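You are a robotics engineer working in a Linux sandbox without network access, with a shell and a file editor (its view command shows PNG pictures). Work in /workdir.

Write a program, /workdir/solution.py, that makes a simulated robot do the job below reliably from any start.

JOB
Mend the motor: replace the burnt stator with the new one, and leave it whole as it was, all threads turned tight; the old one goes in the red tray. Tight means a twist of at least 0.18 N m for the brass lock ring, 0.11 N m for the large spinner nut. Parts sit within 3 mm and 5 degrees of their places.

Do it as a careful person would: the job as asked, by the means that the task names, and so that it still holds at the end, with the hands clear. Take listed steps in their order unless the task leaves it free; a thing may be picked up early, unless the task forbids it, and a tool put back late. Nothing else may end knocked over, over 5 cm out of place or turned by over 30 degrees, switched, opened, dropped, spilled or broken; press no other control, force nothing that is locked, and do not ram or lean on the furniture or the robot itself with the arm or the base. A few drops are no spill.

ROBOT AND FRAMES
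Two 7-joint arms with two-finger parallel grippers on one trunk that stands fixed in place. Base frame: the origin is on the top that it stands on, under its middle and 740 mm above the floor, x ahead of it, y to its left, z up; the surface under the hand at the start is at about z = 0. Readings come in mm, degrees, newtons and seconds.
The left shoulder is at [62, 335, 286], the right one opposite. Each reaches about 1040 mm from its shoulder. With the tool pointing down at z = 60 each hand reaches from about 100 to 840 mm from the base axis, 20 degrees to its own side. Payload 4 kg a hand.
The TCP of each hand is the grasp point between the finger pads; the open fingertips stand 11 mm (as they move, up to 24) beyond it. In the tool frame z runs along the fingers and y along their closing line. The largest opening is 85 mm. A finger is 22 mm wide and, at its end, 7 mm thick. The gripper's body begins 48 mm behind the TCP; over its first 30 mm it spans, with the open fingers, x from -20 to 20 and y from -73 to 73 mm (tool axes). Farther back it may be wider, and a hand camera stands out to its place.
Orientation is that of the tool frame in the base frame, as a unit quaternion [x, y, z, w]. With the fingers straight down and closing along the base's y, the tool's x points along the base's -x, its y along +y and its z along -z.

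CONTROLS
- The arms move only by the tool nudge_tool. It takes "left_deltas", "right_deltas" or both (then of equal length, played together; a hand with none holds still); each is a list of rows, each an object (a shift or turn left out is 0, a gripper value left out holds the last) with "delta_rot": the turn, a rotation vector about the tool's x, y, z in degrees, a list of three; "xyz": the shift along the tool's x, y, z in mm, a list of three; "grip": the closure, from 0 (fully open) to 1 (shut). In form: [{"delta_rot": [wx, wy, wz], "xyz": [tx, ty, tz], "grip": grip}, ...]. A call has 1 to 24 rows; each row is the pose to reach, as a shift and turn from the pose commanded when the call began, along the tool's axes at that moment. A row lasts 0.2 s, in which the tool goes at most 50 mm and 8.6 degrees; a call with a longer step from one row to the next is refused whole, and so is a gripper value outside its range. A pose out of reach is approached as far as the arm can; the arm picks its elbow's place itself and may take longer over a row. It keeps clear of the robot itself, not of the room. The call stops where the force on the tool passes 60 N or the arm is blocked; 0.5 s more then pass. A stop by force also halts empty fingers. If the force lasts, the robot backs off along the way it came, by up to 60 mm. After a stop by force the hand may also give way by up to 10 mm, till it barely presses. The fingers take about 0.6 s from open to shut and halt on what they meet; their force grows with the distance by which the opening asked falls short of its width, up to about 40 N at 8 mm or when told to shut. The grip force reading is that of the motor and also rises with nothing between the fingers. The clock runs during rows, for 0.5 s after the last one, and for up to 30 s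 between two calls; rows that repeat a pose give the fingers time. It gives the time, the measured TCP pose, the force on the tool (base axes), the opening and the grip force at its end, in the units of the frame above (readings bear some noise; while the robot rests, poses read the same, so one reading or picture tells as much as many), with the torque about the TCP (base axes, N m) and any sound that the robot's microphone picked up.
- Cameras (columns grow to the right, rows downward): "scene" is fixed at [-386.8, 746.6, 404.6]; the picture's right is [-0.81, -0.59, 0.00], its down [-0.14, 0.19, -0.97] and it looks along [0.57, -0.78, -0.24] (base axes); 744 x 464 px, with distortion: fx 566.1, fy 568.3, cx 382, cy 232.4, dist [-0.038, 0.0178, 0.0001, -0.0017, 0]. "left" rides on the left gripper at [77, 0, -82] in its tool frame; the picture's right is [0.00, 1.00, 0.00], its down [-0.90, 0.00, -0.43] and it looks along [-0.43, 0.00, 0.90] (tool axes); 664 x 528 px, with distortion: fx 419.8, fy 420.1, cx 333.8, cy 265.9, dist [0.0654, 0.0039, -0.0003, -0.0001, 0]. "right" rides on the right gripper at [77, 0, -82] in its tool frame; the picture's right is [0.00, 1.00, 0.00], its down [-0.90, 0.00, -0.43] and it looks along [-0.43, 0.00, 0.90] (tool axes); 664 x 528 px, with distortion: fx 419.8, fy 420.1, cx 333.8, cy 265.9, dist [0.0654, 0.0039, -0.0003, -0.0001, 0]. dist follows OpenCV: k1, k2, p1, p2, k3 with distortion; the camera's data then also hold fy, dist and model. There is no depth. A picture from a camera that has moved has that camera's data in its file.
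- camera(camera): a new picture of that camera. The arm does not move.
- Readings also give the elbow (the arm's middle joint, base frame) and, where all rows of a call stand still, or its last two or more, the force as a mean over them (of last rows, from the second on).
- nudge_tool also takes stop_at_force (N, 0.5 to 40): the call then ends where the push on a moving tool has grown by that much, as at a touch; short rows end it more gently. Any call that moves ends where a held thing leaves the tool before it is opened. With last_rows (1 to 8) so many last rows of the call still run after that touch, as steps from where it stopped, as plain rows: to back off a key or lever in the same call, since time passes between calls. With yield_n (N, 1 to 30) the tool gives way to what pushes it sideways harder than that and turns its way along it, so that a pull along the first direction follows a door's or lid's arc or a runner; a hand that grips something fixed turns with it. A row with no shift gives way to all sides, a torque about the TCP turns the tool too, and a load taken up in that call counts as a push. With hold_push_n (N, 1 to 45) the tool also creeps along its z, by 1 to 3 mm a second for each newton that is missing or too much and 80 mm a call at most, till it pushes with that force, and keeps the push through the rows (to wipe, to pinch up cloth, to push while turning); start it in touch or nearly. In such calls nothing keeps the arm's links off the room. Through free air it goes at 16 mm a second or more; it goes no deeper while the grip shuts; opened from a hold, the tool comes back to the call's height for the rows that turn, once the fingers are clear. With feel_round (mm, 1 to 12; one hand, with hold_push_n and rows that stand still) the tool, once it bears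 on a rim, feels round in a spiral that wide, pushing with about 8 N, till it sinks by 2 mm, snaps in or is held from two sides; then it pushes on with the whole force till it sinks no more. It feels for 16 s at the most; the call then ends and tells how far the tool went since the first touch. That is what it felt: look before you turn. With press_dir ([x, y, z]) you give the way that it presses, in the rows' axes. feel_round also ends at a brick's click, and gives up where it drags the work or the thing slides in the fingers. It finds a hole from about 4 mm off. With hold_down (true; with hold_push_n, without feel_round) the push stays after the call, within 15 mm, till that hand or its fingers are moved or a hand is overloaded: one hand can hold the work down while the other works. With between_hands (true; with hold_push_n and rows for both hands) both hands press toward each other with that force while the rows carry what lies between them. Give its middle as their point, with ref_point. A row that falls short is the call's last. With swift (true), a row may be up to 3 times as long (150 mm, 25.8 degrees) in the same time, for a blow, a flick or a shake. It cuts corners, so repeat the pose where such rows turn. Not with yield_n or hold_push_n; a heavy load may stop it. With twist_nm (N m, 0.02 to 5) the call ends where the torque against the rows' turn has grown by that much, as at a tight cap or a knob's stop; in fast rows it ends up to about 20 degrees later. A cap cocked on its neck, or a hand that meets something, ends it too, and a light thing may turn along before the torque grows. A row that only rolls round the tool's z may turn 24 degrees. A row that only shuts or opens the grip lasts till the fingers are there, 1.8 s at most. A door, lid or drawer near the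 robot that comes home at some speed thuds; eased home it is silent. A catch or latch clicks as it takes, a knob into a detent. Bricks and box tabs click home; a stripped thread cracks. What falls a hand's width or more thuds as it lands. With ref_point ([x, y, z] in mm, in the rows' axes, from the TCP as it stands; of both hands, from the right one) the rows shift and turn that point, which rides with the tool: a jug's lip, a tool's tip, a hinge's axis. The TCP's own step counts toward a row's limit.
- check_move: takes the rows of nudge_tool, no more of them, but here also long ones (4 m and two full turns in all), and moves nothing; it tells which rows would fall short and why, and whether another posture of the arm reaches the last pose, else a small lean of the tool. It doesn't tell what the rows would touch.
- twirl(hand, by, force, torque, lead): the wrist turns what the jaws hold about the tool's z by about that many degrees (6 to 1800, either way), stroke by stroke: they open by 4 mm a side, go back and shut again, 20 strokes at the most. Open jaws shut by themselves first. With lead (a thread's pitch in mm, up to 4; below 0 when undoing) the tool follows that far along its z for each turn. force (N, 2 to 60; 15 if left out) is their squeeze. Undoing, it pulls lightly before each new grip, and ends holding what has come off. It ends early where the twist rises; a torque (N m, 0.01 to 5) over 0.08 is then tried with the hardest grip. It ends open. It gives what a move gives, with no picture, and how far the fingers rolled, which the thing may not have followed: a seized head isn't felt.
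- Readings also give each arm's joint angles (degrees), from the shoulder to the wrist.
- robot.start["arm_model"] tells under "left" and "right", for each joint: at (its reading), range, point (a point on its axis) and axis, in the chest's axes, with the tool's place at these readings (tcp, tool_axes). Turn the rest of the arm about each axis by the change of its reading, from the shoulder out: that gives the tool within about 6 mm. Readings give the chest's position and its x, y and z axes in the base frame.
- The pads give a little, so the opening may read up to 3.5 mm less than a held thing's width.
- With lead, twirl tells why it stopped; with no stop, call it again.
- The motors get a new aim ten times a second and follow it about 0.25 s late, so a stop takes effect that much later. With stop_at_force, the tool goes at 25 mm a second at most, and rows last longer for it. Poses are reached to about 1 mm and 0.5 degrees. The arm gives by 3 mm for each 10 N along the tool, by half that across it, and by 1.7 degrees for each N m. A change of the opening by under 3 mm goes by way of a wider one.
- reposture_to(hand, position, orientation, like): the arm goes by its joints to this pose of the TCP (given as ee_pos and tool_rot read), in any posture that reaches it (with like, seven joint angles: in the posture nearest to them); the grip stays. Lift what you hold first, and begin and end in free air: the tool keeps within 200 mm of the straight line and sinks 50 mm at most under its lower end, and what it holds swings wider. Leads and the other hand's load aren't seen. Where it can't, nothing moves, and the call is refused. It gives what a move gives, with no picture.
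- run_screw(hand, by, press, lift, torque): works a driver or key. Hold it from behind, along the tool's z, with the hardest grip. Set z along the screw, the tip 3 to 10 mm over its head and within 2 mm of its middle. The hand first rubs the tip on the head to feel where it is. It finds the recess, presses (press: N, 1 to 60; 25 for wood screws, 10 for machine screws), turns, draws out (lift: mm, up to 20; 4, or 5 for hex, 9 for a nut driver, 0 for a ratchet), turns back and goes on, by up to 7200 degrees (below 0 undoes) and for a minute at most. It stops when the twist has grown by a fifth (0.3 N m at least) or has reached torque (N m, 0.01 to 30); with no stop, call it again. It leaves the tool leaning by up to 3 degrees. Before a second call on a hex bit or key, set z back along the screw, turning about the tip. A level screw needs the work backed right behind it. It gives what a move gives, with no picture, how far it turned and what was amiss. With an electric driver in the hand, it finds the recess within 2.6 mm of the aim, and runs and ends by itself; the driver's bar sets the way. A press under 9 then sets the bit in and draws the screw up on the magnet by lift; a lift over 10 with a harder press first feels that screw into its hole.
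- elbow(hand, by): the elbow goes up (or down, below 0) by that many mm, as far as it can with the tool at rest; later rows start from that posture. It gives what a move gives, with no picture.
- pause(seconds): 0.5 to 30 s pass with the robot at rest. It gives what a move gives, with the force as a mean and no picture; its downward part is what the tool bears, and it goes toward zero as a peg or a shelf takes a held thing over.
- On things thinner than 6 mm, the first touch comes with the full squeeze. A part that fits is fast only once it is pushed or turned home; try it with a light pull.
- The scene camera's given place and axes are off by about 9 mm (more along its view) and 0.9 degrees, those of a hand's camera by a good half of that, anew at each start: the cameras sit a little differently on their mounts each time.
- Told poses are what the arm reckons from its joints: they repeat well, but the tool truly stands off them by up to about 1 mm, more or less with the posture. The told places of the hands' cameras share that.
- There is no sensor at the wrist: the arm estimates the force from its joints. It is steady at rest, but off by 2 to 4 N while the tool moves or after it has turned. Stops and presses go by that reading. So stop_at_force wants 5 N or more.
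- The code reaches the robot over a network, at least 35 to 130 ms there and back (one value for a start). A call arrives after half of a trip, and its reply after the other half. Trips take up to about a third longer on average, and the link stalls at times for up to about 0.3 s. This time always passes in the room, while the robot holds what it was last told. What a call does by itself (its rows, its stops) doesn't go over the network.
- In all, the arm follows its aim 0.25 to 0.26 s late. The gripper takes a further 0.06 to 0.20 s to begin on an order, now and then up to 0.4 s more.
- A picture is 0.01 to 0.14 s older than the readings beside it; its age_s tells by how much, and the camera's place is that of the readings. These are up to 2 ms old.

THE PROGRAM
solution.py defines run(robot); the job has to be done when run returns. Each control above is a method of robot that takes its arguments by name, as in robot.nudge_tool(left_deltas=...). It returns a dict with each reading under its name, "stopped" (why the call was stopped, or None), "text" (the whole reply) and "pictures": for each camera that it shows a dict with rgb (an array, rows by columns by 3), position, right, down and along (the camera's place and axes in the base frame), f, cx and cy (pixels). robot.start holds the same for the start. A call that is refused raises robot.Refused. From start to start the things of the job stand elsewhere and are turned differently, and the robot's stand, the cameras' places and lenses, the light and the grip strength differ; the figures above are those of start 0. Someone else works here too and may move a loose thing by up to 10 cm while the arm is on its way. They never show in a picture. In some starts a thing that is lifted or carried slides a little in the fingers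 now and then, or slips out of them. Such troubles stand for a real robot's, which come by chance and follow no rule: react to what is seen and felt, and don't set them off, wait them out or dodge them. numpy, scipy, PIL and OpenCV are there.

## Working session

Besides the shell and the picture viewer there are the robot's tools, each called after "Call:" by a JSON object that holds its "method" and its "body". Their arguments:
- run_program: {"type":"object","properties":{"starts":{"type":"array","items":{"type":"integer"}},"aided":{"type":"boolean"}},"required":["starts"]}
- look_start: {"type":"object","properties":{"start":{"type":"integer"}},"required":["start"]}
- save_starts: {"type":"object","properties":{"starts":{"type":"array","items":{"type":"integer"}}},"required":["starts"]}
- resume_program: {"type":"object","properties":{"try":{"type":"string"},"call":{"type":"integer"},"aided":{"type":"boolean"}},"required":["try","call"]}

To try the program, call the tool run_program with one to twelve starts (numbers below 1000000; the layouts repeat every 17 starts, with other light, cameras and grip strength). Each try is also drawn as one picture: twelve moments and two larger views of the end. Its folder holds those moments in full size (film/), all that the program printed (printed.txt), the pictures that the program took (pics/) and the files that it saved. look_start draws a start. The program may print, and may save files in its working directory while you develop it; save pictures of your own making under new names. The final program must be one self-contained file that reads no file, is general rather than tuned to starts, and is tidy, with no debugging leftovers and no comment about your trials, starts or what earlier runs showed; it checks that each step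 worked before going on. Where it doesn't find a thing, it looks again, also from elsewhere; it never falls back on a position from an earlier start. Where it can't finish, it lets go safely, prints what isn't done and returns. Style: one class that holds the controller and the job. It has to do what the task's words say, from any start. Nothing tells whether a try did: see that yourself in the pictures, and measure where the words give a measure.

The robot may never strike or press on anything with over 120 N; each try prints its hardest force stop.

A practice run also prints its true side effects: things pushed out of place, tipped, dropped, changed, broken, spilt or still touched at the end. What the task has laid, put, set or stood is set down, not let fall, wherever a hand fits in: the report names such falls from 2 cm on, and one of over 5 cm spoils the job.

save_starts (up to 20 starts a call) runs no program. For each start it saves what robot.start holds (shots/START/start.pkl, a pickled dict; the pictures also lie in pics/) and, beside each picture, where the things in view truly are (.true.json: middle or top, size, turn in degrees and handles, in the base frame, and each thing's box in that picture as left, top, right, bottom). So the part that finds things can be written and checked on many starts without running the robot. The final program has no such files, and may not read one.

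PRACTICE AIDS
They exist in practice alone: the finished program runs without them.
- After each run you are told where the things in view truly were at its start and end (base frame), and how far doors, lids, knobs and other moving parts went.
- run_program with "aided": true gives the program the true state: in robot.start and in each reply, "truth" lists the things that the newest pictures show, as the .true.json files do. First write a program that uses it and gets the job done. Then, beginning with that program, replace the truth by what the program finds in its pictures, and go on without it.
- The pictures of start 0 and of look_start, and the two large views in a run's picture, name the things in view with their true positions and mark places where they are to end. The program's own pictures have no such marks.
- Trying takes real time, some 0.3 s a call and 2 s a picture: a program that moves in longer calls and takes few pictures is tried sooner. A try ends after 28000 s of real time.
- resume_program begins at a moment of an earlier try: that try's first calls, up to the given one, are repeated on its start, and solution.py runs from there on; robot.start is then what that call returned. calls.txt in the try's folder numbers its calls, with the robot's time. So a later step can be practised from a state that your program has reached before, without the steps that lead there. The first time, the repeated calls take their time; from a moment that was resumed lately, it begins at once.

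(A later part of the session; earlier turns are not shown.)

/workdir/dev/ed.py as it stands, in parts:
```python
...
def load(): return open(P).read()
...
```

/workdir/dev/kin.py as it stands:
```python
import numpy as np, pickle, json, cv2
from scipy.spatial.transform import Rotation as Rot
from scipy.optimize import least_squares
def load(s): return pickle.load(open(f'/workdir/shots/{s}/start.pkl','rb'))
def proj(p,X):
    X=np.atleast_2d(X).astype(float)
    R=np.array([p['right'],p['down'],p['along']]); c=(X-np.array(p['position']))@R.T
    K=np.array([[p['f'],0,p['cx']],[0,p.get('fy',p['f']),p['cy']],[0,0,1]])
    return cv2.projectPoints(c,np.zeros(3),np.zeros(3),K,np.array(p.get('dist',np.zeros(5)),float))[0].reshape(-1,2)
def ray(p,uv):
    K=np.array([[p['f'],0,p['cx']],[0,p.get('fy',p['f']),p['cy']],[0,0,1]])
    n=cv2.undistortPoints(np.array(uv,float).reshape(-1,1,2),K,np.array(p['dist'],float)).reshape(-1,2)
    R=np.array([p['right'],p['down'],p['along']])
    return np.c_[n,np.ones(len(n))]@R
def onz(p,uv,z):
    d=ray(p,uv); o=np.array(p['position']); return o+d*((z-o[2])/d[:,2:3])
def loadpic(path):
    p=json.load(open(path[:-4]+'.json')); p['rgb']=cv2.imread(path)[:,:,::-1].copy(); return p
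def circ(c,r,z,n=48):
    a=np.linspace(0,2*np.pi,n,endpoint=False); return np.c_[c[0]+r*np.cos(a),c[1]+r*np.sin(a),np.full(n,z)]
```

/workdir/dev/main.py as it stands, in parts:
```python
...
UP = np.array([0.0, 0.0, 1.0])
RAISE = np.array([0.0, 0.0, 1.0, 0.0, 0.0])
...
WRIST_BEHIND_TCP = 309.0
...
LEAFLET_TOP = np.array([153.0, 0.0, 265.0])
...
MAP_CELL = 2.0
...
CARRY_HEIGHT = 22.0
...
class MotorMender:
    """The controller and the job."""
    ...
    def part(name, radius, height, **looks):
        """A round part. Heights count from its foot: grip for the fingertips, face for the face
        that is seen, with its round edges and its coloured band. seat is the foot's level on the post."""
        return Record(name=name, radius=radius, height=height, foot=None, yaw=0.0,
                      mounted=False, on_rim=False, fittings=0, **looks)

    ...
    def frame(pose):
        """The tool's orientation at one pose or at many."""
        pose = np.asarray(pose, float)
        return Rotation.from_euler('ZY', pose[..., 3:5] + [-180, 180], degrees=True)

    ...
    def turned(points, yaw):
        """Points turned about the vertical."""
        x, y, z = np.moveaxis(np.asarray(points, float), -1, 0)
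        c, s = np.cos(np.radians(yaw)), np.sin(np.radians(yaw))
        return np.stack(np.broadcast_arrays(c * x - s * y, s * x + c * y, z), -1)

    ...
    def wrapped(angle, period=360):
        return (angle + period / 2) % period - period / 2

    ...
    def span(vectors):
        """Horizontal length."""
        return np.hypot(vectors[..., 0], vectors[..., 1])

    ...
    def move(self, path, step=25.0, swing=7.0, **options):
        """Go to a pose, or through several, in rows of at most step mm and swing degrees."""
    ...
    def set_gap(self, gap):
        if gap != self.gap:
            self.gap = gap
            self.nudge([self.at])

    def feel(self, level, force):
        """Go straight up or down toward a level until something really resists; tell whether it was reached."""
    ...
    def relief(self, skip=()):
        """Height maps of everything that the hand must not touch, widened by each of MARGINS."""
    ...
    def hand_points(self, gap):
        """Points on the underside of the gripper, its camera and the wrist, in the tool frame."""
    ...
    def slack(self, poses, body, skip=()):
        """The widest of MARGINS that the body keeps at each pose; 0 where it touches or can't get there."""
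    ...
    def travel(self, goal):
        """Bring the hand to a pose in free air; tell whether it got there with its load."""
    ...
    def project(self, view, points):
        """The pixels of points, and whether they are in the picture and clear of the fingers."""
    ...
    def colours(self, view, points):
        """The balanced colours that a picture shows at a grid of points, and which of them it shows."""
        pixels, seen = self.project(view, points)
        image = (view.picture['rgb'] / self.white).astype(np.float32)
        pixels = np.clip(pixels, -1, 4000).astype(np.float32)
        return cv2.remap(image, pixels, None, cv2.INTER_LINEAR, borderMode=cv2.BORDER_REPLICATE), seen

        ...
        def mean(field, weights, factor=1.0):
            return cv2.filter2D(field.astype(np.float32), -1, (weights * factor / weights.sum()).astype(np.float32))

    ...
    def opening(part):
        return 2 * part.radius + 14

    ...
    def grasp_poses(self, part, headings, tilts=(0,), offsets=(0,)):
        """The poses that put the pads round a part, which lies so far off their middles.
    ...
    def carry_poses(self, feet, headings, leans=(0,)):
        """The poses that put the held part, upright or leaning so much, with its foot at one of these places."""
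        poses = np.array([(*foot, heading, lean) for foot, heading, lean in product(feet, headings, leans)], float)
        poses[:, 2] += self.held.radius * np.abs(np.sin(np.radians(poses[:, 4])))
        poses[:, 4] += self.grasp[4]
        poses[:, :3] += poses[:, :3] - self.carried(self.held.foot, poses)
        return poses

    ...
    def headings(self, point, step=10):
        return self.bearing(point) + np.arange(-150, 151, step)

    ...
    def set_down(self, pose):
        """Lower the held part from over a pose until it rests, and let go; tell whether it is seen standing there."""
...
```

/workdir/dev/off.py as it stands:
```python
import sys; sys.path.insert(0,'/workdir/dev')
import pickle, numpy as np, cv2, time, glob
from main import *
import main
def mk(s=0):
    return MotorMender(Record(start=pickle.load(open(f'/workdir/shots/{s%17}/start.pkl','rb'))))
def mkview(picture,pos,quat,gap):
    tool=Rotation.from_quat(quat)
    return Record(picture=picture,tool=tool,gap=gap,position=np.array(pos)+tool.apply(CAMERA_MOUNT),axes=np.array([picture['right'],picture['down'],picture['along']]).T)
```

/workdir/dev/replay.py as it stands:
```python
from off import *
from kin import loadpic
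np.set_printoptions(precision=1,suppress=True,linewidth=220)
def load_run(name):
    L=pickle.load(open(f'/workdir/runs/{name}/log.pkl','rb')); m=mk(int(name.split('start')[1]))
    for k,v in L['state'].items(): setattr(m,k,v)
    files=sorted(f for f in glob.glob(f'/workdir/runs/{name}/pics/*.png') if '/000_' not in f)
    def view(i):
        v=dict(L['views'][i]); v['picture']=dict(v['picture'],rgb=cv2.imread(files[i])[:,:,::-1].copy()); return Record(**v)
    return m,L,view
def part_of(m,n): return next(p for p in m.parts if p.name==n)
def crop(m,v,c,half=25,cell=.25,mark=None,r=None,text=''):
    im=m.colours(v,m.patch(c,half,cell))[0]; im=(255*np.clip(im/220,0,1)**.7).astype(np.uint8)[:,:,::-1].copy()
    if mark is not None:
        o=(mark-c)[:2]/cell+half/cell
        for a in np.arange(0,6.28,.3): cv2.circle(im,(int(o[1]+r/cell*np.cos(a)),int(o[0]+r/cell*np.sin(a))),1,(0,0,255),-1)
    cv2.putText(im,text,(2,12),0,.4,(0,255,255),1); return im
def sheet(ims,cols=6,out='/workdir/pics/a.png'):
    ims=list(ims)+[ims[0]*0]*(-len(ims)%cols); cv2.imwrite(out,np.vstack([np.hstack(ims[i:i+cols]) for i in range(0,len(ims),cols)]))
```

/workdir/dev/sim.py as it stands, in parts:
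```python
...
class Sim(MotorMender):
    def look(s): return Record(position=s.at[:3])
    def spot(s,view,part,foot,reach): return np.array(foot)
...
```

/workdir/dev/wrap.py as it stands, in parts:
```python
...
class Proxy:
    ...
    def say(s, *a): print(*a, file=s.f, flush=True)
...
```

```bash
cd /workdir/dev; export OMP_NUM_THREADS=1; cat > t9.py <<'E'
from replay import *
m,L,view=load_run('028_start56')
ims=[]
for i,n,foot,reach,r,t,held in L['spots']:
    if n=='new stator' and i>=16 and r is not None and reach<30:
        ims.append(crop(m,view(i),r+UP*18,half=28,cell=.16,text=f'{i} tilt {t["tilt"]}'))
m,L,view=load_run('028_start54')
for i in (18,19,20,21,26):
    ims.append(crop(m,view(i),np.array([92,-157,20.]),half=56,cell=.32,text=f'rim {i}'))
sheet(ims,4)
E
python3 t9.py
```

```text
(no output)
```

View /workdir/pics/a.png

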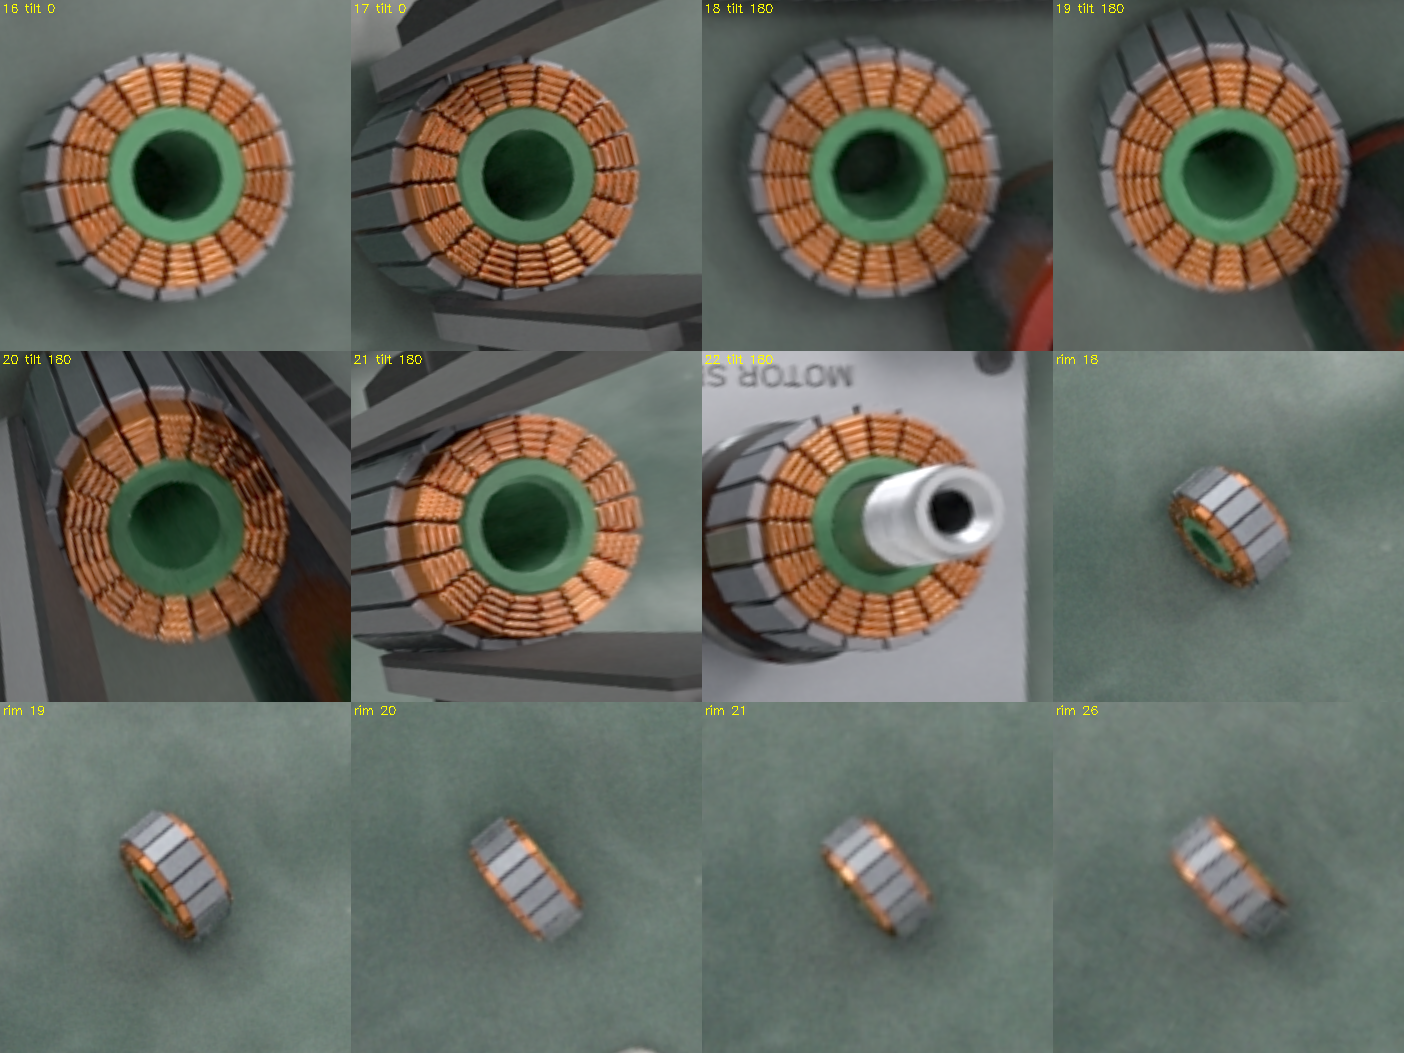

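```bash
cd /workdir/dev; export OMP_NUM_THREADS=1; cat > t10.py <<'E'
from replay import *
best=[]
for run in ('028_start54','028_start56','027_start55'):
    m,L,view=load_run(run)
    slope=LEAFLET_TOP/np.linalg.norm(LEAFLET_TOP)
    a,b=np.meshgrid(np.arange(306,0,-.4),np.arange(210,-210,-.4),indexing='ij')
    P=m.leaflet.centre+m.turned(a[...,None]*slope+b[...,None]*[0,1,0],m.leaflet.yaw)
    for i in range(len(L['views'])):
        v=view(i); s=m.project(v,P[::20,::20])[1].mean(); best.append((s,run,i))
best.sort(reverse=True); print(best[:5])
s,run,i=best[0]; m,L,view=load_run(run)
P=m.leaflet.centre+m.turned(a[...,None]*slope+b[...,None]*[0,1,0],m.leaflet.yaw)
im=m.colours(view(i),P)[0]; cv2.imwrite('/workdir/pics/a.png',np.clip(im*255/np.percentile(im,98),0,255).astype(np.uint8)[:,:,::-1])
E
python3 t10.py
```

```text
[(np.float64(0.7871311078858249), '028_start54', 25), (np.float64(0.5689404934687954), '028_start54', 1), (np.float64(0.5670053217223029), '028_start54', 22), (np.float64(0.5529753265602322), '028_start54', 27), (np.float64(0.39332365747460085), '027_start55', 1)]
```

View /workdir/pics/a.png

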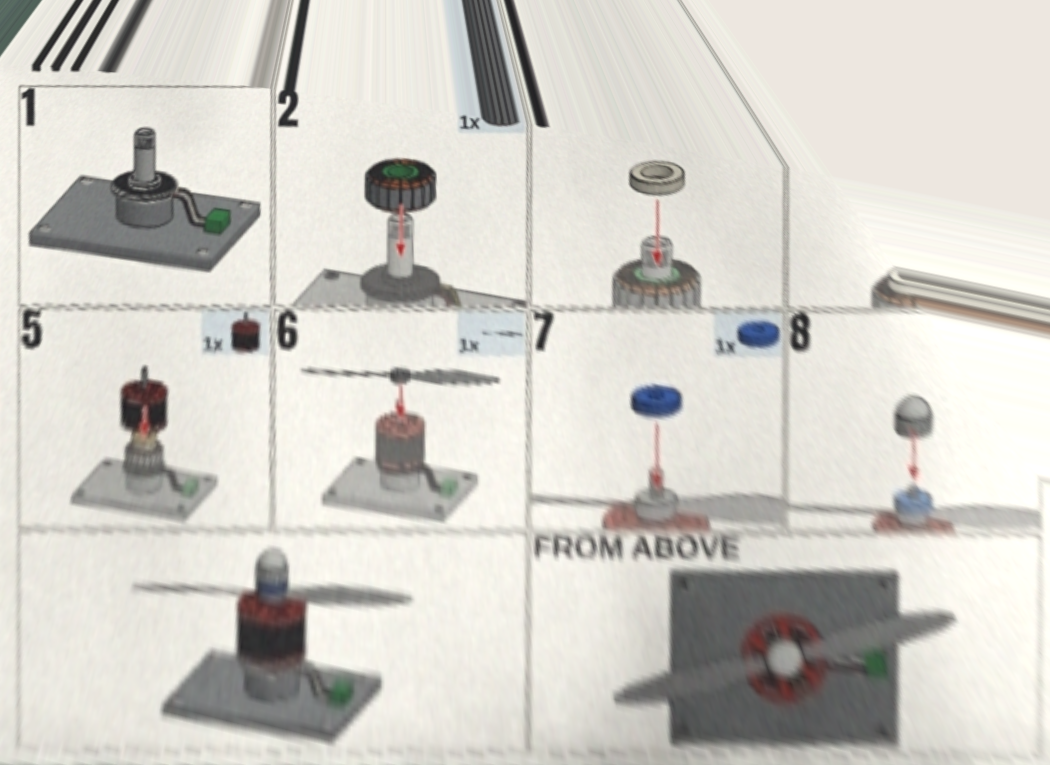

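```bash
cd /workdir/dev; export OMP_NUM_THREADS=1; cat off.py; cat sim.py; python3 -c "
import pickle,numpy as np
s=pickle.load(open('/workdir/shots/0/start.pkl','rb'))
for k,v in s['arm_model']['left'].items(): print(k,np.array(v).tolist())
"
```

```text
import sys; sys.path.insert(0,'/workdir/dev')
import pickle, numpy as np, cv2, time, glob
from main import *
import main
def mk(s=0):
    return MotorMender(Record(start=pickle.load(open(f'/workdir/shots/{s%17}/start.pkl','rb'))))
def mkview(picture,pos,quat,gap):
    tool=Rotation.from_quat(quat)
    return Record(picture=picture,tool=tool,gap=gap,position=np.array(pos)+tool.apply(CAMERA_MOUNT),axes=np.array([picture['right'],picture['down'],picture['along']]).T)
"""Offline planning simulation with perfect perception."""
from off import *
import json
np.set_printoptions(precision=0,suppress=True,linewidth=220)
def layout(s):
    T={}
    for f in glob.glob(f'/workdir/shots/{s}/pics/*.true.json'):
        t=json.load(open(f))
        for e in (t['things'] if isinstance(t,dict) else t): T[e['name']]=e
    L={n:(np.array(T[n]['centre'],float)*(1-UP),T[n]['yaw']) for n in ('leaflet','red tray','new stator','long propeller') if n in T}
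    for n,v in EXTRA.get(s,{}).items(): L.setdefault(n,(np.array([v[0],v[1],0.]),v[2]))
    return L
EXTRA={0:{'new stator':(19,-188,0)},5:{'red tray':(400,200,160)},10:{'new stator':(156,-244,0)},13:{'red tray':(294,279,143)},14:{'red tray':(409,228,148)},15:{'new stator':(41,-183,0),'red tray':(362,287,138)}}
class Fake:
    class Refused(Exception): pass
    def __init__(s,start): s.start=dict(start); s.r=s.start; s.n=0; s.track=[]
    def put(s,h,p,R):
        s.r=dict(s.r); s.r[h+'_ee_pos']=list(p); s.r[h+'_tool_rot']=list(R.as_quat()); s.r['stopped']=None; s.r['text']=''
        s.r[h+'_elbow']=list(s.m.shoulders[h]+[0,0,400]); return s.r
    def reposture_to(s,hand,position,orientation,like): return s.put(hand,position,Rotation.from_quat(orientation))
    def twirl(s,**k): return dict(s.r,stopped='torque asked')
    def nudge_tool(s,**k):
        h='left' if 'left_deltas' in k else 'right'; s.n+=1
        R=Rotation.from_quat(s.r[h+'_tool_rot']); p=np.array(s.r[h+'_ee_pos'])
        for row in k[h+'_deltas']:
            q=p+R.apply(row['xyz']); s.track.append((*q,s.m.held is not None))
        r=s.put(h,q,R*Rotation.from_rotvec(row['delta_rot'],degrees=True))
        g=85*(1-row['grip'])
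        r[h+'_finger_gap']=g if g>0 else s.last
        r['text']='heard: snap'
        return r
class Sim(MotorMender):
    def look(s): return Record(position=s.at[:3])
    def spot(s,view,part,foot,reach): return np.array(foot)
    def propeller_yaw(s,view): return s.rotor.yaw
    def twist_held(s,p,t): return .3
    def tighten_ring(s): s.reach_to_post(s.ring,s.stroke_range()[1]); s.move(s.at+RAISE*85)
    def tray_stands(s,*a): return True
    def reach_down(s,part,pose): s.robot.last=2*part.radius-1; return super().reach_down(part,pose)
    def survey(s):
        L=s.L; s.reposture('right', (150, -650, 400, -100, 0)); s.reposture('left', (350, 280, 400, -80, 0))
        for p in SURVEY: s.look_from(p)
        s.motor=Record(centre=L['long propeller'][0],yaw=0); s.tray=Record(centre=L['red tray'][0],yaw=L['red tray'][1])
        s.leaflet=Record(centre=L['leaflet'][0]+s.turned([-96.5,0,0],L['leaflet'][1]+90),yaw=L['leaflet'][1]+90)
        for part in (s.burnt,s.collar,s.ring,s.rotor): s.note_mounted(part)
        s.rotor.yaw=s.first_yaw=-75.; s.fresh.foot=L['new stator'][0]
        s.bare=(s.cells[...,0]>s.motor.centre[0]-235)&(s.cells[...,0]<s.motor.centre[0]+470)&(s.cells[...,1]>-420)
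        for turn, height in ((0, 240), (-70, 170), (10, 160), (100, 170)): s.look_down(s.motor.centre, height, s.bearing(s.motor.centre) + turn)
        s.robot.track=[]
    def let_go(s,foot):
        n=s.held.name; super().let_go(foot); s.puts.append((n[:4],foot[:2]))
        if n=='collar' and s.snap is None: s.snap=s.relief()[0]
    def best_pose(s,poses,body,purpose,skip=(),**k):
        p=super().best_pose(poses,body,purpose,skip,**k); sl=s.slack(p[None],body,skip)[0]
        if sl<8 or abs(p[4])>1: s.notes.append(f'{purpose}:{sl:.0f}'+(f' tilt {p[4]:.0f}' if abs(p[4])>1 else ''))
        return p
def simulate(arg):
    s,seed=arg
    import io,contextlib
    f=Fake(pickle.load(open(f'/workdir/shots/{s}/start.pkl','rb'))); m=Sim(f); f.m=m; m.L=layout(s); m.puts=[]; m.snap=None; m.notes=[]
    m.random=np.random.default_rng(seed)
    if seed:
        g=np.random.default_rng(seed*100+s)
        for n,sd in (('long propeller',.7),('leaflet',3),('red tray',3),('new stator',1)): m.L[n]=(m.L[n][0]+np.r_[g.normal(size=2)*sd,0],m.L[n][1])
    t=time.process_time(); o=io.StringIO()
    with contextlib.redirect_stdout(o): m.run()
    tr=np.array(f.track); held=tr[:,3]>0
    h=m.snap if m.snap is not None else m.relief()[0]
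    im=np.dstack([np.clip(h,0,255),m.bare*60,(h>0)*150]).astype(np.uint8).copy()
    px=((tr[:,:2]-MAP_CORNER)/MAP_CELL).astype(int)
    for a,b,k in zip(px[:-1],px[1:],held[1:]): cv2.line(im,(int(a[1]),int(a[0])),(int(b[1]),int(b[0])),(0,255,255) if k else (200,200,200),1)
    im=im[50:400,25:525][::-1,::-1].copy(); cv2.putText(im,str(s),(5,25),0,.9,(255,255,255),2)
    line=f"{s} {o.getvalue().splitlines()[-1][:70]} cpu {time.process_time()-t:.0f} n {f.n} zmax {tr[held,2].max() if held.any() else 0:.0f} "+' '.join(f'{n}{p}' for n,p in m.puts[:3])+' '+'; '.join(m.notes)
    return line,im
if __name__=='__main__':
    from multiprocessing import Pool
    cv2.setNumThreads(0)
    seed=int(sys.argv[1]) if len(sys.argv)>1 else 0
    with Pool(2) as P: R=P.map(simulate,[(s,seed) for s in range(17)])
    for l,_ in R: print(l)
    ims=[cv2.resize(i,None,fx=.64,fy=.64,interpolation=cv2.INTER_AREA) for _,i in R]; ims+=[ims[0]*0]*3
    cv2.imwrite('/workdir/pics/a.png',np.vstack([np.hstack(ims[i:i+4]) for i in range(0,20,4)]))
at [23.91, 38.33, -17.7, 54.03, 10.84, 89.03, 141.84]
range [[-175.0, 175.0], [-126.0, 126.0], [-175.0, 175.0], [2.0, 145.0], [-175.0, 175.0], [-117.0, 117.0], [-175.0, 175.0]]
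point [[60.0, 330.0, -128.3], [62.2, 334.9, 0.0], [184.0, 287.9, 165.1], [299.5, 230.1, 331.3], [459.5, 96.4, 328.9], [542.7, 30.8, 327.1], [542.5, 30.6, 159.6]]
axis [[0.0, 0.0, -1.0], [0.4053, 0.9142, 0.0], [0.5669, -0.2513, 0.7845], [0.6041, 0.7743, -0.1886], [0.7862, -0.6177, -0.0173], [0.6178, 0.7864, -0.0005], [-0.0006, -0.0002, -1.0]]
slides [False, False, False, False, False, False, False]
tcp [542.4, 30.6, 17.6]
tool_axes [[-1.0, -0.0001, 0.0006], [-0.0001, 1.0, -0.0002], [-0.0006, -0.0002, -1.0]]
```

```bash
cd /workdir/dev; export OMP_NUM_THREADS=1; cat > t11.py <<'E'
from replay import *
m=mk(0)
def joints(s,poses):
    arm = poses[:, :3] - s.frame(poses).apply(UP) * WRIST_BEHIND_TCP - s.shoulders[s.hand]
    d=np.linalg.norm(arm,axis=1)
    pitch=np.arccos(arm[:,2]/d)+np.arccos(np.clip((d*d+314.4**2-420.8**2)/(2*d*314.4),-1,1))
    F=Rotation.from_euler('ZY',np.c_[np.arctan2(arm[:,1],arm[:,0]),pitch])
    e=(F.inv()*s.frame(poses)).as_euler('ZYZ',degrees=True)
    return np.c_[-e[:,0],e[:,1],s.wrapped(180-e[:,2])]
print(joints(m,np.array([[118.5,-220.6,85.4,-84,45],[119.3,-230.6,109.1,16.2,0],[358.7,400.7,28.3,-73.2,0],[237.4,82.8,111.9,-28.1,0]])))
E
python3 t11.py
cat > e7.py <<'E'

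_transfer = MotorMender.transfer
def joints(s,poses):
    arm = poses[:, :3] - s.frame(poses).apply(UP) * WRIST_BEHIND_TCP - s.shoulders[s.hand]
    d=np.linalg.norm(arm,axis=1)
    pitch=np.arccos(arm[:,2]/d)+np.arccos(np.clip((d*d+314.4**2-420.8**2)/(2*d*314.4),-1,1))
    F=Rotation.from_euler('ZY',np.c_[np.arctan2(arm[:,1],arm[:,0]),pitch])
    e=(F.inv()*s.frame(poses)).as_euler('ZYZ',degrees=True)
    return np.c_[-e[:,0],e[:,1],s.wrapped(180-e[:,2])]
def rolled(s, part, pose, by):
    new = pose + [0, 0, 0, 0, by]
    lift = part.height / 2 * abs(np.cos(np.radians(by))) + part.radius * abs(np.sin(np.radians(by)))
    new[..., :3] = part.foot + UP * lift + (s.frame(new) * s.frame(pose).inv()).apply(pose[..., :3] - part.foot - UP * part.height / 2)
    return new
def flip_plan(s, part):
    room = ndimage.distance_transform_edt(s.bare & (s.relief([part.name])[0] == 0))[::12, ::12] * MAP_CELL
    feet = s.cells[::12, ::12]; feet = feet[(room > 45) & (s.span(feet - s.motor.centre) < 450) & (feet[..., 0] > 40)]
    P = []
    for f in feet:
        p = Record(**{**vars(part), 'foot': f}); a = s.grasp_poses(p, s.headings(f, 15), [60], [-9])
        P.append(np.stack([rolled(s, p, a, -b) for b in (0, 30, 60, 90)] + [s.grasp_poses(p, s.headings(f, 15), [-30], [9]), a + 60 * RAISE], 1))
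    P = np.array(P); flat = P.reshape(-1, 5); q = joints(s, flat)
    room = np.minimum(s.slack(flat, s.hand_points(s.opening(part)), [part.name]), np.min([100 - abs(q[:, 0]), q[:, 1] - 10, 112 - q[:, 1], 160 - abs(q[:, 2])], 0)).reshape(P.shape[:3]).min(2)
    i, j = np.unravel_index(np.argmax(np.minimum(room, 20) - 0.01 * s.span(feet - s.motor.centre)[:, None]), room.shape)
    return feet[i], P[i, j, 0, 3], room[i, j], (room > 5).any(1).sum(), len(feet)
def flip(s, part, quarters):
    foot, heading, room, *_ = flip_plan(s, part)
    s.robot.say('FLIP', part.name, foot, heading, room)
    if room < 5: return
    def put():
        pose = s.carry_poses([foot], [heading])[0]
        return s.travel(pose + RAISE * CARRY_HEIGHT) and s.set_down(pose)
    _transfer(s, part, put)
    a = s.grasp_poses(part, [heading], [60], [-9])[0]; d = s.grasp_poses(part, [heading], [-30], [9])[0]
    for start, end in ((a, rolled(s, part, a, -90)), (rolled(s, part, d, 90), d))[:quarters]:
        s.move(start + 50 * RAISE); s.move(start + 25 * RAISE); s.feel(start[2], 12); s.set_gap(0)
        s.move([start + 20 * RAISE, end + 20 * RAISE]); s.feel(end[2] - 0.5, 7); s.set_gap(s.opening(part)); s.move(s.at + 50 * RAISE)
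        s.move(np.r_[part.foot + UP * 110, heading, 0]); s.spot(s.look(), part, part.foot, 14)
    s.robot.say('FLIPPED', part.name)
def transfer(s, part, put):
    if put == s.put_on_post and part is not s.rotor: flip(s, part, 2)
    return _transfer(s, part, put)
MotorMender.transfer = transfer
E
cat > t12.py <<'E'
from sim import *
exec(open('e7.py').read().split('def flip(')[0])
def transfer(s, part, put):
    if put == s.put_on_post and part is s.fresh:
        s.notes.append(f'FLIP {flip_plan(s,part)}'); raise RuntimeError('x')
    return _transfer(s, part, put)
Sim.transfer=transfer
from multiprocessing import Pool
cv2.setNumThreads(0)
with Pool(2) as P:
    for l,_ in P.map(simulate,[(s,0) for s in range(17)]): print(l[:3],l[l.find('FLIP'):])
E
time python3 t12.py
```

```text
[[ 179.8   32.5 -179.9]
 [   0.    58.1  100.1]
 [  -0.    15.1  -86.5]
 [   0.    33.    26.2]]
0 S FLIP (array([566.,  74.,   0.]), np.float64(-101.8135723214416), np.float64(14.0), np.int64(4), 156)
1 S FLIP (array([566., -70.,   0.]), np.float64(-113.3213502565662), np.float64(23.434769035688078), np.int64(28), 203)
2 S FLIP (array([ 230., -214.,    0.]), np.float64(-177.64297633839107), np.float64(0.0), np.int64(0), 158)
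3 S FLIP (array([ 110., -190.,    0.]), np.float64(-159.4967581621389), np.float64(7.350166008587166), np.int64(2), 209)
4 S FLIP (array([ 110., -190.,    0.]), np.float64(-174.51859312366048), np.float64(10.0), np.int64(4), 213)
5 S FLIP (array([518., 170.,   0.]), np.float64(-124.26385755814076), np.float64(10.0), np.int64(1), 181)
6 S FLIP (array([ 182., -190.,    0.]), np.float64(-181.78834259871223), np.float64(0.0), np.int64(0), 153)
7 S FLIP (array([566., -22.,   0.]), np.float64(-109.83211904023923), np.float64(20.0), np.int64(14), 250)
8 S FLIP (array([566.,   2.,   0.]), np.float64(-92.9441944171189), np.float64(4.0), np.int64(0), 209)
9 S FLIP (array([518., -46.,   0.]), np.float64(-99.38465029331685), np.float64(4.0), np.int64(0), 183)
10  FLIP (array([566.,   2.,   0.]), np.float64(-92.93902746794748), np.float64(9.91459909767218), np.int64(4), 189)
11  FLIP (array([ 278., -238.,    0.]), np.float64(-8.973306897937505), np.float64(10.81528327333399), np.int64(15), 208)
12  FLIP (array([ 110., -190.,    0.]), np.float64(-174.52846536921294), np.float64(13.591424073385326), np.int64(11), 239)
13  FLIP (array([ 470., -118.,    0.]), np.float64(-107.54287880484253), np.float64(10.615882849351237), np.int64(6), 99)
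14  FLIP (array([  62., -190.,    0.]), np.float64(-194.80170738057), np.float64(0.0), np.int64(0), 129)
15  FLIP (array([566.,  74.,   0.]), np.float64(-86.8361648295618), np.float64(3.9884816863867627), np.int64(0), 153)
16  FLIP (array([518., -70.,   0.]), np.float64(-116.1460373323342), np.float64(20.0), np.int64(34), 194)
real	1m58.379s
user	3m42.307s
sys	0m2.542s
```

```bash
cd /workdir/dev; cat main.py wrap.py e7.py > ../solution.py
```

```text
(no output)
```

Call:
{"method": "run_program", "body": {"starts": [1,7,16], "aided": true}}

```text
start 1: the program ran to its end; ended at 668 s after 353 calls; force stops 0; side effects: none; picture: runs/029_start1/film.png
truly, at the start (base frame, mm): new stator middle [-1.0, -220.0, 9.0], turned 156.0 degrees; long propeller middle [160.0, -100.0, 86.0], turned -75.0 degrees; blue washer middle [160.0, -100.0, 93.0], turned -90.0 degrees; rotor bell middle [160.0, -100.0, 71.0], turned -90.0 degrees; large spinner nut middle [160.0, -100.0, 108.0], turned -90.0 degrees; scrap top [388.0, 253.0, 4.0], turned 149.0 degrees; leaflet middle [327.0, -166.0, 133.0], turned -90.0 degrees; red tray middle [388.0, 253.0, 14.0], turned 149.0 degrees
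truly, at the end (base frame, mm): new stator middle [160.0, -99.0, 48.0], turned -154.0 degrees; white spacer collar middle [160.0, -100.0, 60.0], turned -124.0 degrees; long propeller middle [160.0, -100.0, 86.0], turned -76.0 degrees; blue washer middle [160.0, -100.0, 93.0], turned -91.0 degrees; brass lock ring middle [160.0, -100.0, 67.0], turned -85.0 degrees; rotor bell middle [160.0, -100.0, 71.0], turned -91.0 degrees; large spinner nut middle [160.0, -100.0, 108.0], turned -90.0 degrees; burnt stator middle [388.0, 254.0, 13.0], turned -120.0 degrees; leaflet middle [327.0, -166.0, 133.0], turned -90.0 degrees
The lock ring held 0.27 N m.
The spinner nut held 0.15 N m.
The motor is mended.
calls 353 pics 49 cpu 34

start 7: the program ran to its end; ended at 445 s after 240 calls; force stops 0; side effects: none; picture: runs/029_start7/film.png
truly, at the start (base frame, mm): new stator middle [21.0, -212.0, 9.0], turned 48.0 degrees; long propeller middle [160.0, 0.0, 86.0], turned -75.0 degrees; blue washer middle [160.0, 0.0, 93.0], turned -90.0 degrees; rotor bell middle [160.0, 0.0, 71.0], turned -90.0 degrees; large spinner nut middle [160.0, 0.0, 108.0], turned -90.0 degrees; scrap top [438.0, 409.0, 4.0], turned -162.0 degrees; leaflet middle [370.0, 14.0, 133.0], turned -96.0 degrees; red tray middle [438.0, 409.0, 14.0], turned -162.0 degrees
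truly, at the end (base frame, mm): new stator middle [160.0, 0.0, 48.0], turned -171.0 degrees; white spacer collar middle [160.0, 0.0, 60.0], turned -120.0 degrees; long propeller middle [160.0, 0.0, 86.0], turned -77.0 degrees; blue washer middle [160.0, 0.0, 93.0], turned -92.0 degrees; brass lock ring middle [160.0, 0.0, 67.0], turned -121.0 degrees; rotor bell middle [160.0, 0.0, 71.0], turned -92.0 degrees; large spinner nut middle [160.0, 0.0, 108.0], turned -91.0 degrees; leaflet middle [370.0, 14.0, 133.0], turned -96.0 degrees
The lock ring held 0.34 N m.
The spinner nut held 0.15 N m.
The motor is mended.
calls 240 pics 32 cpu 29

start 16: the program ran to its end; ended at 764 s after 446 calls; force stops 0; side effects: none; picture: runs/029_start16/film.png
truly, at the start (base frame, mm): new stator middle [84.0, -185.0, 9.0], turned -66.0 degrees; long propeller middle [110.0, 50.0, 86.0], turned -75.0 degrees; blue washer middle [110.0, 50.0, 93.0], turned -90.0 degrees; rotor bell middle [110.0, 50.0, 71.0], turned -90.0 degrees; large spinner nut middle [110.0, 50.0, 108.0], turned -90.0 degrees; scrap top [330.0, 383.0, 4.0], turned -175.0 degrees; leaflet middle [291.0, 64.0, 133.0], turned -85.0 degrees; red tray middle [330.0, 383.0, 14.0], turned -175.0 degrees; purple stock bin middle [450.0, 630.0, 35.0], turned -86.0 degrees
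truly, at the end (base frame, mm): new stator middle [110.0, 50.0, 48.0], turned 119.0 degrees; white spacer collar middle [110.0, 50.0, 60.0], turned -42.0 degrees; long propeller middle [110.0, 50.0, 86.0], turned -77.0 degrees; blue washer middle [110.0, 50.0, 93.0], turned -91.0 degrees; brass lock ring middle [110.0, 50.0, 67.0], turned 33.0 degrees; rotor bell middle [110.0, 50.0, 71.0], turned -92.0 degrees; large spinner nut middle [110.0, 50.0, 108.0], turned -91.0 degrees; leaflet middle [291.0, 64.0, 133.0], turned -85.0 degrees
The lock ring held 0.24 N m.
The spinner nut held 0.15 N m.
The motor is mended.
calls 446 pics 52 cpu 36
```

```bash
cd /workdir; for s in 1 7 16; do echo == $s; awk '/^FLIP/{f=1} f' runs/029_start$s/log.txt | grep -E "FLIP|SPOT (new|lock|collar)|^> (search|tip_over|tighten)|twist_held [0-9]" | cut -c1-190; done
```

```text
== 1
FLIP new stator [566. -70.   0.] -113.3213502565662 23.434769035688078
   SPOT new stator pic 16 exp [  -1.  -219.5    0. ] reach 14 d [-0.5 -0. ] true ([-1.0, -220.0, 9.0], 0.0, 'tilt', 0, 'yaw', 156.0)
   SPOT new stator pic 17 exp [  -1.5 -219.5    0. ] reach 8 d [1.1 1. ] true ([0.0, -219.0, 9.0], 0.0, 'tilt', 0, 'yaw', 156.0)
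   SPOT new stator pic 18 exp [566. -70.   0.] reach 14 d [-0.9  0.3] true ([565.0, -69.0, 9.0], 0.0, 'tilt', 0, 'yaw', -121.0)
   SPOT new stator pic 19 exp [565.1 -69.7   0. ] reach 14 d [-0.2  0. ] true ([565.0, -69.0, 9.0], 0.0, 'tilt', 0, 'yaw', -121.0)
   SPOT new stator pic 20 exp [565.1 -69.7   0. ] reach 14 d None true ([549.0, -73.0, 9.0], 0.0, 'tilt', 0, 'yaw', -117.0)
FLIPPED new stator
   SPOT new stator pic 21 exp [565.1 -69.7   0. ] reach 14 d None true ([549.0, -73.0, 9.0], 0.0, 'tilt', 0, 'yaw', -117.0)
> search new stator 
   SPOT new stator pic 22 exp [ 626.1 -116.9    0. ] reach 252 d [-77.3  44.2] true ([549.0, -73.0, 9.0], 0.0, 'tilt', 0, 'yaw', -117.0)
   SPOT new stator pic 22 exp [548.8 -72.7   0. ] reach 10 d [0. 0.] true ([549.0, -73.0, 9.0], 0.0, 'tilt', 0, 'yaw', -117.0)
   SPOT new stator pic 23 exp [548.8 -72.7   0. ] reach 14 d [ 0.3 -0.3] true ([549.0, -73.0, 9.0], 0.0, 'tilt', 0, 'yaw', -117.0)
   SPOT new stator pic 24 exp [549.1 -73.    0. ] reach 8 d [-0.  0.] true ([549.0, -73.0, 9.0], 0.0, 'tilt', 0, 'yaw', -117.0)
   SPOT new stator pic 25 exp [159.7 -99.5  81.8] reach 10 d [ 0.2 -0.2] true ([159.0, -99.0, 91.0], 82.0, 'tilt', 0, 'yaw', -154.0)
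   SPOT new stator pic 26 exp [ 160.  -100.1   39. ] reach 3 d [0.2 0.2] true ([160.0, -99.0, 48.0], 39.0, 'tilt', 0, 'yaw', -154.0)
FLIP collar [566. -46.   0.] -111.60999280279464 24.31686782947071
   SPOT collar pic 27 exp [ 133.6 -230.8    0. ] reach 14 d [-0.2 -0.2] true ([134.0, -231.0, 3.0], 0.0, 'tilt', 0, 'yaw', 30.0)
   SPOT collar pic 28 exp [ 133.4 -231.    -0. ] reach 8 d [-1.5  0.5] true ([133.0, -231.0, 4.0], 0.0, 'tilt', 4, 'yaw', 27.0)
   SPOT collar pic 29 exp [566. -46.   0.] reach 14 d [ 0.7 -0.2] true ([567.0, -46.0, 3.0], 0.0, 'tilt', 0, 'yaw', -83.0)
   SPOT collar pic 30 exp [566.7 -46.2  -0. ] reach 14 d [-0.3  0.2] true ([567.0, -46.0, 3.0], 0.0, 'tilt', 0, 'yaw', -83.0)
   SPOT collar pic 31 exp [566.7 -46.2  -0. ] reach 14 d [-0.2 -0. ] true ([567.0, -46.0, 3.0], 0.0, 'tilt', 0, 'yaw', -83.0)
FLIPPED collar
   SPOT collar pic 32 exp [566.7 -46.2  -0. ] reach 14 d [-0.2  0.3] true ([567.0, -46.0, 3.0], 0.0, 'tilt', 0, 'yaw', -83.0)
   SPOT collar pic 33 exp [566.5 -45.8   0. ] reach 8 d [-1.6  0. ] true ([566.0, -47.0, 5.0], 1.0, 'tilt', 3, 'yaw', -83.0)
   SPOT collar pic 34 exp [158.7 -99.7  82.1] reach 10 d [-0.1  0.2] true ([159.0, -101.0, 87.0], 83.0, 'tilt', 2, 'yaw', -123.0)
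   SPOT collar pic 35 exp [ 160.  -100.1   57. ] reach 3 d [-0.2 -0.6] true ([160.0, -100.0, 60.0], 57.0, 'tilt', 0, 'yaw', -123.0)
FLIP lock ring [566. -70.   0.] -113.3213502565662 23.15765744280293
   SPOT lock ring pic 36 exp [  53.6 -150.1    0. ] reach 14 d [-0.3 -0.7] true ([53.0, -150.0, 5.0], 0.0, 'tilt', 0, 'yaw', -3.0)
   SPOT lock ring pic 37 exp [  53.3 -150.8    0. ] reach 8 d [0.7 0.7] true ([54.0, -150.0, 5.0], 0.0, 'tilt', 0, 'yaw', -3.0)
   SPOT lock ring pic 38 exp [566. -70.   0.] reach 14 d [ 1.4 -0.3] true ([567.0, -70.0, 5.0], 0.0, 'tilt', 0, 'yaw', -25.0)
   SPOT lock ring pic 39 exp [567.4 -70.3  -0. ] reach 14 d [0.2 0.1] true ([567.0, -70.0, 5.0], 0.0, 'tilt', 0, 'yaw', -25.0)
   SPOT lock ring pic 40 exp [567.4 -70.3  -0. ] reach 14 d [-0.   0.4] true ([567.0, -70.0, 5.0], 0.0, 'tilt', 0, 'yaw', -25.0)
FLIPPED lock ring
   SPOT lock ring pic 41 exp [567.4 -70.3  -0. ] reach 14 d [0.3 0.3] true ([567.0, -70.0, 5.0], 0.0, 'tilt', 0, 'yaw', -25.0)
   SPOT lock ring pic 42 exp [567.7 -69.9   0. ] reach 8 d [-0.1 -0.3] true ([567.0, -70.0, 5.0], 0.0, 'tilt', 0, 'yaw', -25.0)
   SPOT lock ring pic 43 exp [ 159.8 -100.3   81.3] reach 10 d [ 0.2 -0.4] true ([160.0, -100.0, 86.0], 81.0, 'tilt', 0, 'yaw', -63.0)
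   SPOT lock ring pic 44 exp [ 160.  -100.1   66. ] reach 3 d [ 0.1 -0.2] true ([160.0, -100.0, 70.0], 66.0, 'tilt', 0, 'yaw', -63.0)
> tighten_ring
< twist_held 0.27
< twist_held 0.28
> tighten_nut
== 7
FLIP new stator [ 134. -190.    0.] -186.90228818186569 0.0
   SPOT new stator pic 16 exp [  22.3 -213.1   -0. ] reach 14 d [-0.9 -0.1] true ([21.0, -212.0, 9.0], 0.0, 'tilt', 0, 'yaw', 48.0)
   SPOT new stator pic 17 exp [  21.4 -213.2   -0. ] reach 8 d [-0.8 -0.5] true ([21.0, -213.0, 9.0], 0.0, 'tilt', 0, 'yaw', 48.0)
   SPOT new stator pic 18 exp [162.6  -0.6  81.1] reach 10 d [0.2 0.5] true ([162.0, 0.0, 90.0], 81.0, 'tilt', 0, 'yaw', -171.0)
   SPOT new stator pic 19 exp [161.   -0.4  39. ] reach 3 d [ 0.4 -0.1] true ([160.0, 0.0, 48.0], 39.0, 'tilt', 0, 'yaw', -171.0)
FLIP collar [  62. -118.    0.] -209.74427405018764 0.0
   SPOT collar pic 20 exp [  85.8 -150.3    0. ] reach 14 d [0.1 0.3] true ([85.0, -149.0, 3.0], 0.0, 'tilt', 0, 'yaw', -153.0)
   SPOT collar pic 21 exp [  85.8 -150.     0. ] reach 8 d [1.4 0.9] true ([86.0, -149.0, 4.0], 1.0, 'tilt', 1, 'yaw', -153.0)
   SPOT collar pic 22 exp [161.9   1.1  80.6] reach 10 d [0.2 0.2] true ([161.0, 1.0, 85.0], 82.0, 'tilt', 1, 'yaw', -119.0)
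   SPOT collar pic 23 exp [161.   -0.4  57. ] reach 3 d [ 0.9 -0.2] true ([160.0, 0.0, 60.0], 57.0, 'tilt', 0, 'yaw', -120.0)
FLIP lock ring [  62. -118.    0.] -209.74427405018764 0.0
   SPOT lock ring pic 24 exp [214.2 106.   -0. ] reach 14 d [0.6 0.4] true ([213.0, 107.0, 5.0], 0.0, 'tilt', 0, 'yaw', -75.0)
   SPOT lock ring pic 25 exp [214.8 106.4  -0. ] reach 8 d [ 0.6 -0.3] true ([214.0, 106.0, 5.0], 0.0, 'tilt', 0, 'yaw', -79.0)
   SPOT lock ring pic 26 exp [162.   -1.3  81. ] reach 10 d [ 0. -0.] true ([161.0, -1.0, 85.0], 81.0, 'tilt', 0, 'yaw', -96.0)
   SPOT lock ring pic 27 exp [161.   -0.4  66. ] reach 3 d [0.4 0.2] true ([160.0, 0.0, 70.0], 66.0, 'tilt', 0, 'yaw', -96.0)
> tighten_ring
< twist_held 0.13999999999999999
< twist_held 0.33999999999999997
< twist_held 0.41
> tighten_nut
== 16
FLIP new stator [518. -70.   0.] -116.1460373323342 20.0
   SPOT new stator pic 16 exp [  84.8 -185.9    0. ] reach 14 d [-0.3  0.2] true ([84.0, -185.0, 9.0], 0.0, 'tilt', 0, 'yaw', -66.0)
   SPOT new stator pic 17 exp [  84.6 -185.7    0. ] reach 8 d [-0.1  0. ] true ([84.0, -185.0, 9.0], 0.0, 'tilt', 0, 'yaw', -66.0)
   SPOT new stator pic 18 exp [518. -70.   0.] reach 14 d [0.7 0.3] true ([519.0, -69.0, 9.0], 0.0, 'tilt', 0, 'yaw', 175.0)
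   SPOT new stator pic 19 exp [518.7 -69.7   0. ] reach 14 d None true ([501.0, -75.0, 9.0], 0.0, 'tilt', 0, 'yaw', 171.0)
   SPOT new stator pic 20 exp [518.7 -69.7   0. ] reach 14 d None true ([497.0, -79.0, 9.0], 0.0, 'tilt', 0, 'yaw', 180.0)
FLIPPED new stator
   SPOT new stator pic 21 exp [518.7 -69.7   0. ] reach 14 d None true ([497.0, -79.0, 9.0], 0.0, 'tilt', 0, 'yaw', 180.0)
> search new stator 
   SPOT new stator pic 22 exp [ 576.4 -120.7    0. ] reach 251 d [-79.2  41.2] true ([497.0, -79.0, 9.0], 0.0, 'tilt', 0, 'yaw', 180.0)
   SPOT new stator pic 22 exp [497.2 -79.6   0. ] reach 10 d [-0. -0.] true ([497.0, -79.0, 9.0], 0.0, 'tilt', 0, 'yaw', 180.0)
   SPOT new stator pic 23 exp [497.2 -79.6   0. ] reach 14 d [-0.2 -0.3] true ([497.0, -79.0, 9.0], 0.0, 'tilt', 0, 'yaw', 180.0)
   SPOT new stator pic 24 exp [496.9 -79.9   0. ] reach 8 d [0.2 0.4] true ([497.0, -79.0, 9.0], 0.0, 'tilt', 0, 'yaw', 180.0)
   SPOT new stator pic 25 exp [110.6  49.8  80.4] reach 10 d [-0.2 -0.4] true ([110.0, 50.0, 89.0], 80.0, 'tilt', 0, 'yaw', 118.0)
   SPOT new stator pic 26 exp [110.4  49.9  39. ] reach 3 d [ 0. -0.] true ([110.0, 50.0, 48.0], 39.0, 'tilt', 0, 'yaw', 119.0)
FLIP collar [518. -70.   0.] -116.1460373323342 20.0
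   SPOT collar pic 27 exp [ 182.3 -215.     0. ] reach 14 d [ 0. -0.] true ([182.0, -215.0, 3.0], 0.0, 'tilt', 0, 'yaw', -29.0)
   SPOT collar pic 28 exp [ 182.3 -215.     0. ] reach 8 d [0.2 0.6] true ([183.0, -215.0, 4.0], 0.0, 'tilt', 3, 'yaw', -29.0)
   SPOT collar pic 29 exp [518. -70.   0.] reach 14 d [0.6 0.5] true ([519.0, -70.0, 3.0], 0.0, 'tilt', 0, 'yaw', -68.0)
   SPOT collar pic 30 exp [518.6 -69.5   0. ] reach 14 d None true ([519.0, -47.0, 3.0], 0.0, 'tilt', 0, 'yaw', 27.0)
   SPOT collar pic 31 exp [518.6 -69.5   0. ] reach 14 d None true ([519.0, -47.0, 3.0], 0.0, 'tilt', 0, 'yaw', 27.0)
FLIPPED collar
   SPOT collar pic 32 exp [518.6 -69.5   0. ] reach 14 d None true ([519.0, -47.0, 3.0], 0.0, 'tilt', 0, 'yaw', 27.0)
> search collar 
   SPOT collar pic 33 exp [ 575.6 -120.3    0. ] reach 251 d [-56.4  73.4] true ([519.0, -47.0, 3.0], 0.0, 'tilt', 0, 'yaw', 27.0)
   SPOT collar pic 33 exp [519.2 -46.9   0. ] reach 10 d [-0.1  0.1] true ([519.0, -47.0, 3.0], 0.0, 'tilt', 0, 'yaw', 27.0)
   SPOT collar pic 34 exp [519.2 -46.8  -0. ] reach 14 d [ 0.1 -0.3] true ([519.0, -47.0, 3.0], 0.0, 'tilt', 0, 'yaw', 27.0)
   SPOT collar pic 35 exp [519.3 -47.1   0. ] reach 8 d [-1.5  0.3] true ([518.0, -47.0, 4.0], 0.0, 'tilt', 2, 'yaw', 28.0)
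   SPOT collar pic 36 exp [109.7  50.   82.1] reach 10 d [-0.3 -0.1] true ([109.0, 50.0, 86.0], 82.0, 'tilt', 2, 'yaw', -42.0)
   SPOT collar pic 37 exp [110.4  49.9  57. ] reach 3 d [-1.  -0.5] true ([110.0, 50.0, 60.0], 57.0, 'tilt', 0, 'yaw', -42.0)
FLIP lock ring [518. -70.   0.] -116.1460373323342 20.0
   SPOT lock ring pic 38 exp [  22.1 -134.2   -0. ] reach 14 d [-0.2 -0.5] true ([22.0, -134.0, 5.0], 0.0, 'tilt', 0, 'yaw', 154.0)
   SPOT lock ring pic 39 exp [  21.9 -134.7   -0. ] reach 8 d [-0.1 -0.1] true ([22.0, -134.0, 5.0], 0.0, 'tilt', 0, 'yaw', 154.0)
   SPOT lock ring pic 40 exp [518. -70.   0.] reach 14 d [0.1 0.7] true ([518.0, -69.0, 5.0], 0.0, 'tilt', 0, 'yaw', 133.0)
   SPOT lock ring pic 41 exp [518.1 -69.3  -0. ] reach 14 d [0. 0.] true ([518.0, -69.0, 5.0], 0.0, 'tilt', 0, 'yaw', 133.0)
   SPOT lock ring pic 42 exp [518.1 -69.3  -0. ] reach 14 d [-1.  6.] true ([517.0, -63.0, 5.0], 0.0, 'tilt', 0, 'yaw', 120.0)
FLIPPED lock ring
   SPOT lock ring pic 43 exp [518.1 -69.3  -0. ] reach 14 d [-0.6  5.9] true ([517.0, -63.0, 5.0], 0.0, 'tilt', 0, 'yaw', 120.0)
   SPOT lock ring pic 44 exp [517.4 -63.4  -0. ] reach 14 d [-0.2  0. ] true ([517.0, -63.0, 5.0], 0.0, 'tilt', 0, 'yaw', 120.0)
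   SPOT lock ring pic 45 exp [517.3 -63.4   0. ] reach 8 d [ 0.2 -0.3] true ([517.0, -63.0, 5.0], 0.0, 'tilt', 0, 'yaw', 119.0)
   SPOT lock ring pic 46 exp [110.6  49.6  79.4] reach 10 d [-0.1 -0.2] true ([111.0, 50.0, 84.0], 79.0, 'tilt', 0, 'yaw', 49.0)
   SPOT lock ring pic 47 exp [110.4  49.9  66. ] reach 3 d [-0.1  0.3] true ([110.0, 50.0, 70.0], 66.0, 'tilt', 0, 'yaw', 49.0)
> tighten_ring
< twist_held 0.24
< twist_held 0.27
> tighten_nut
```

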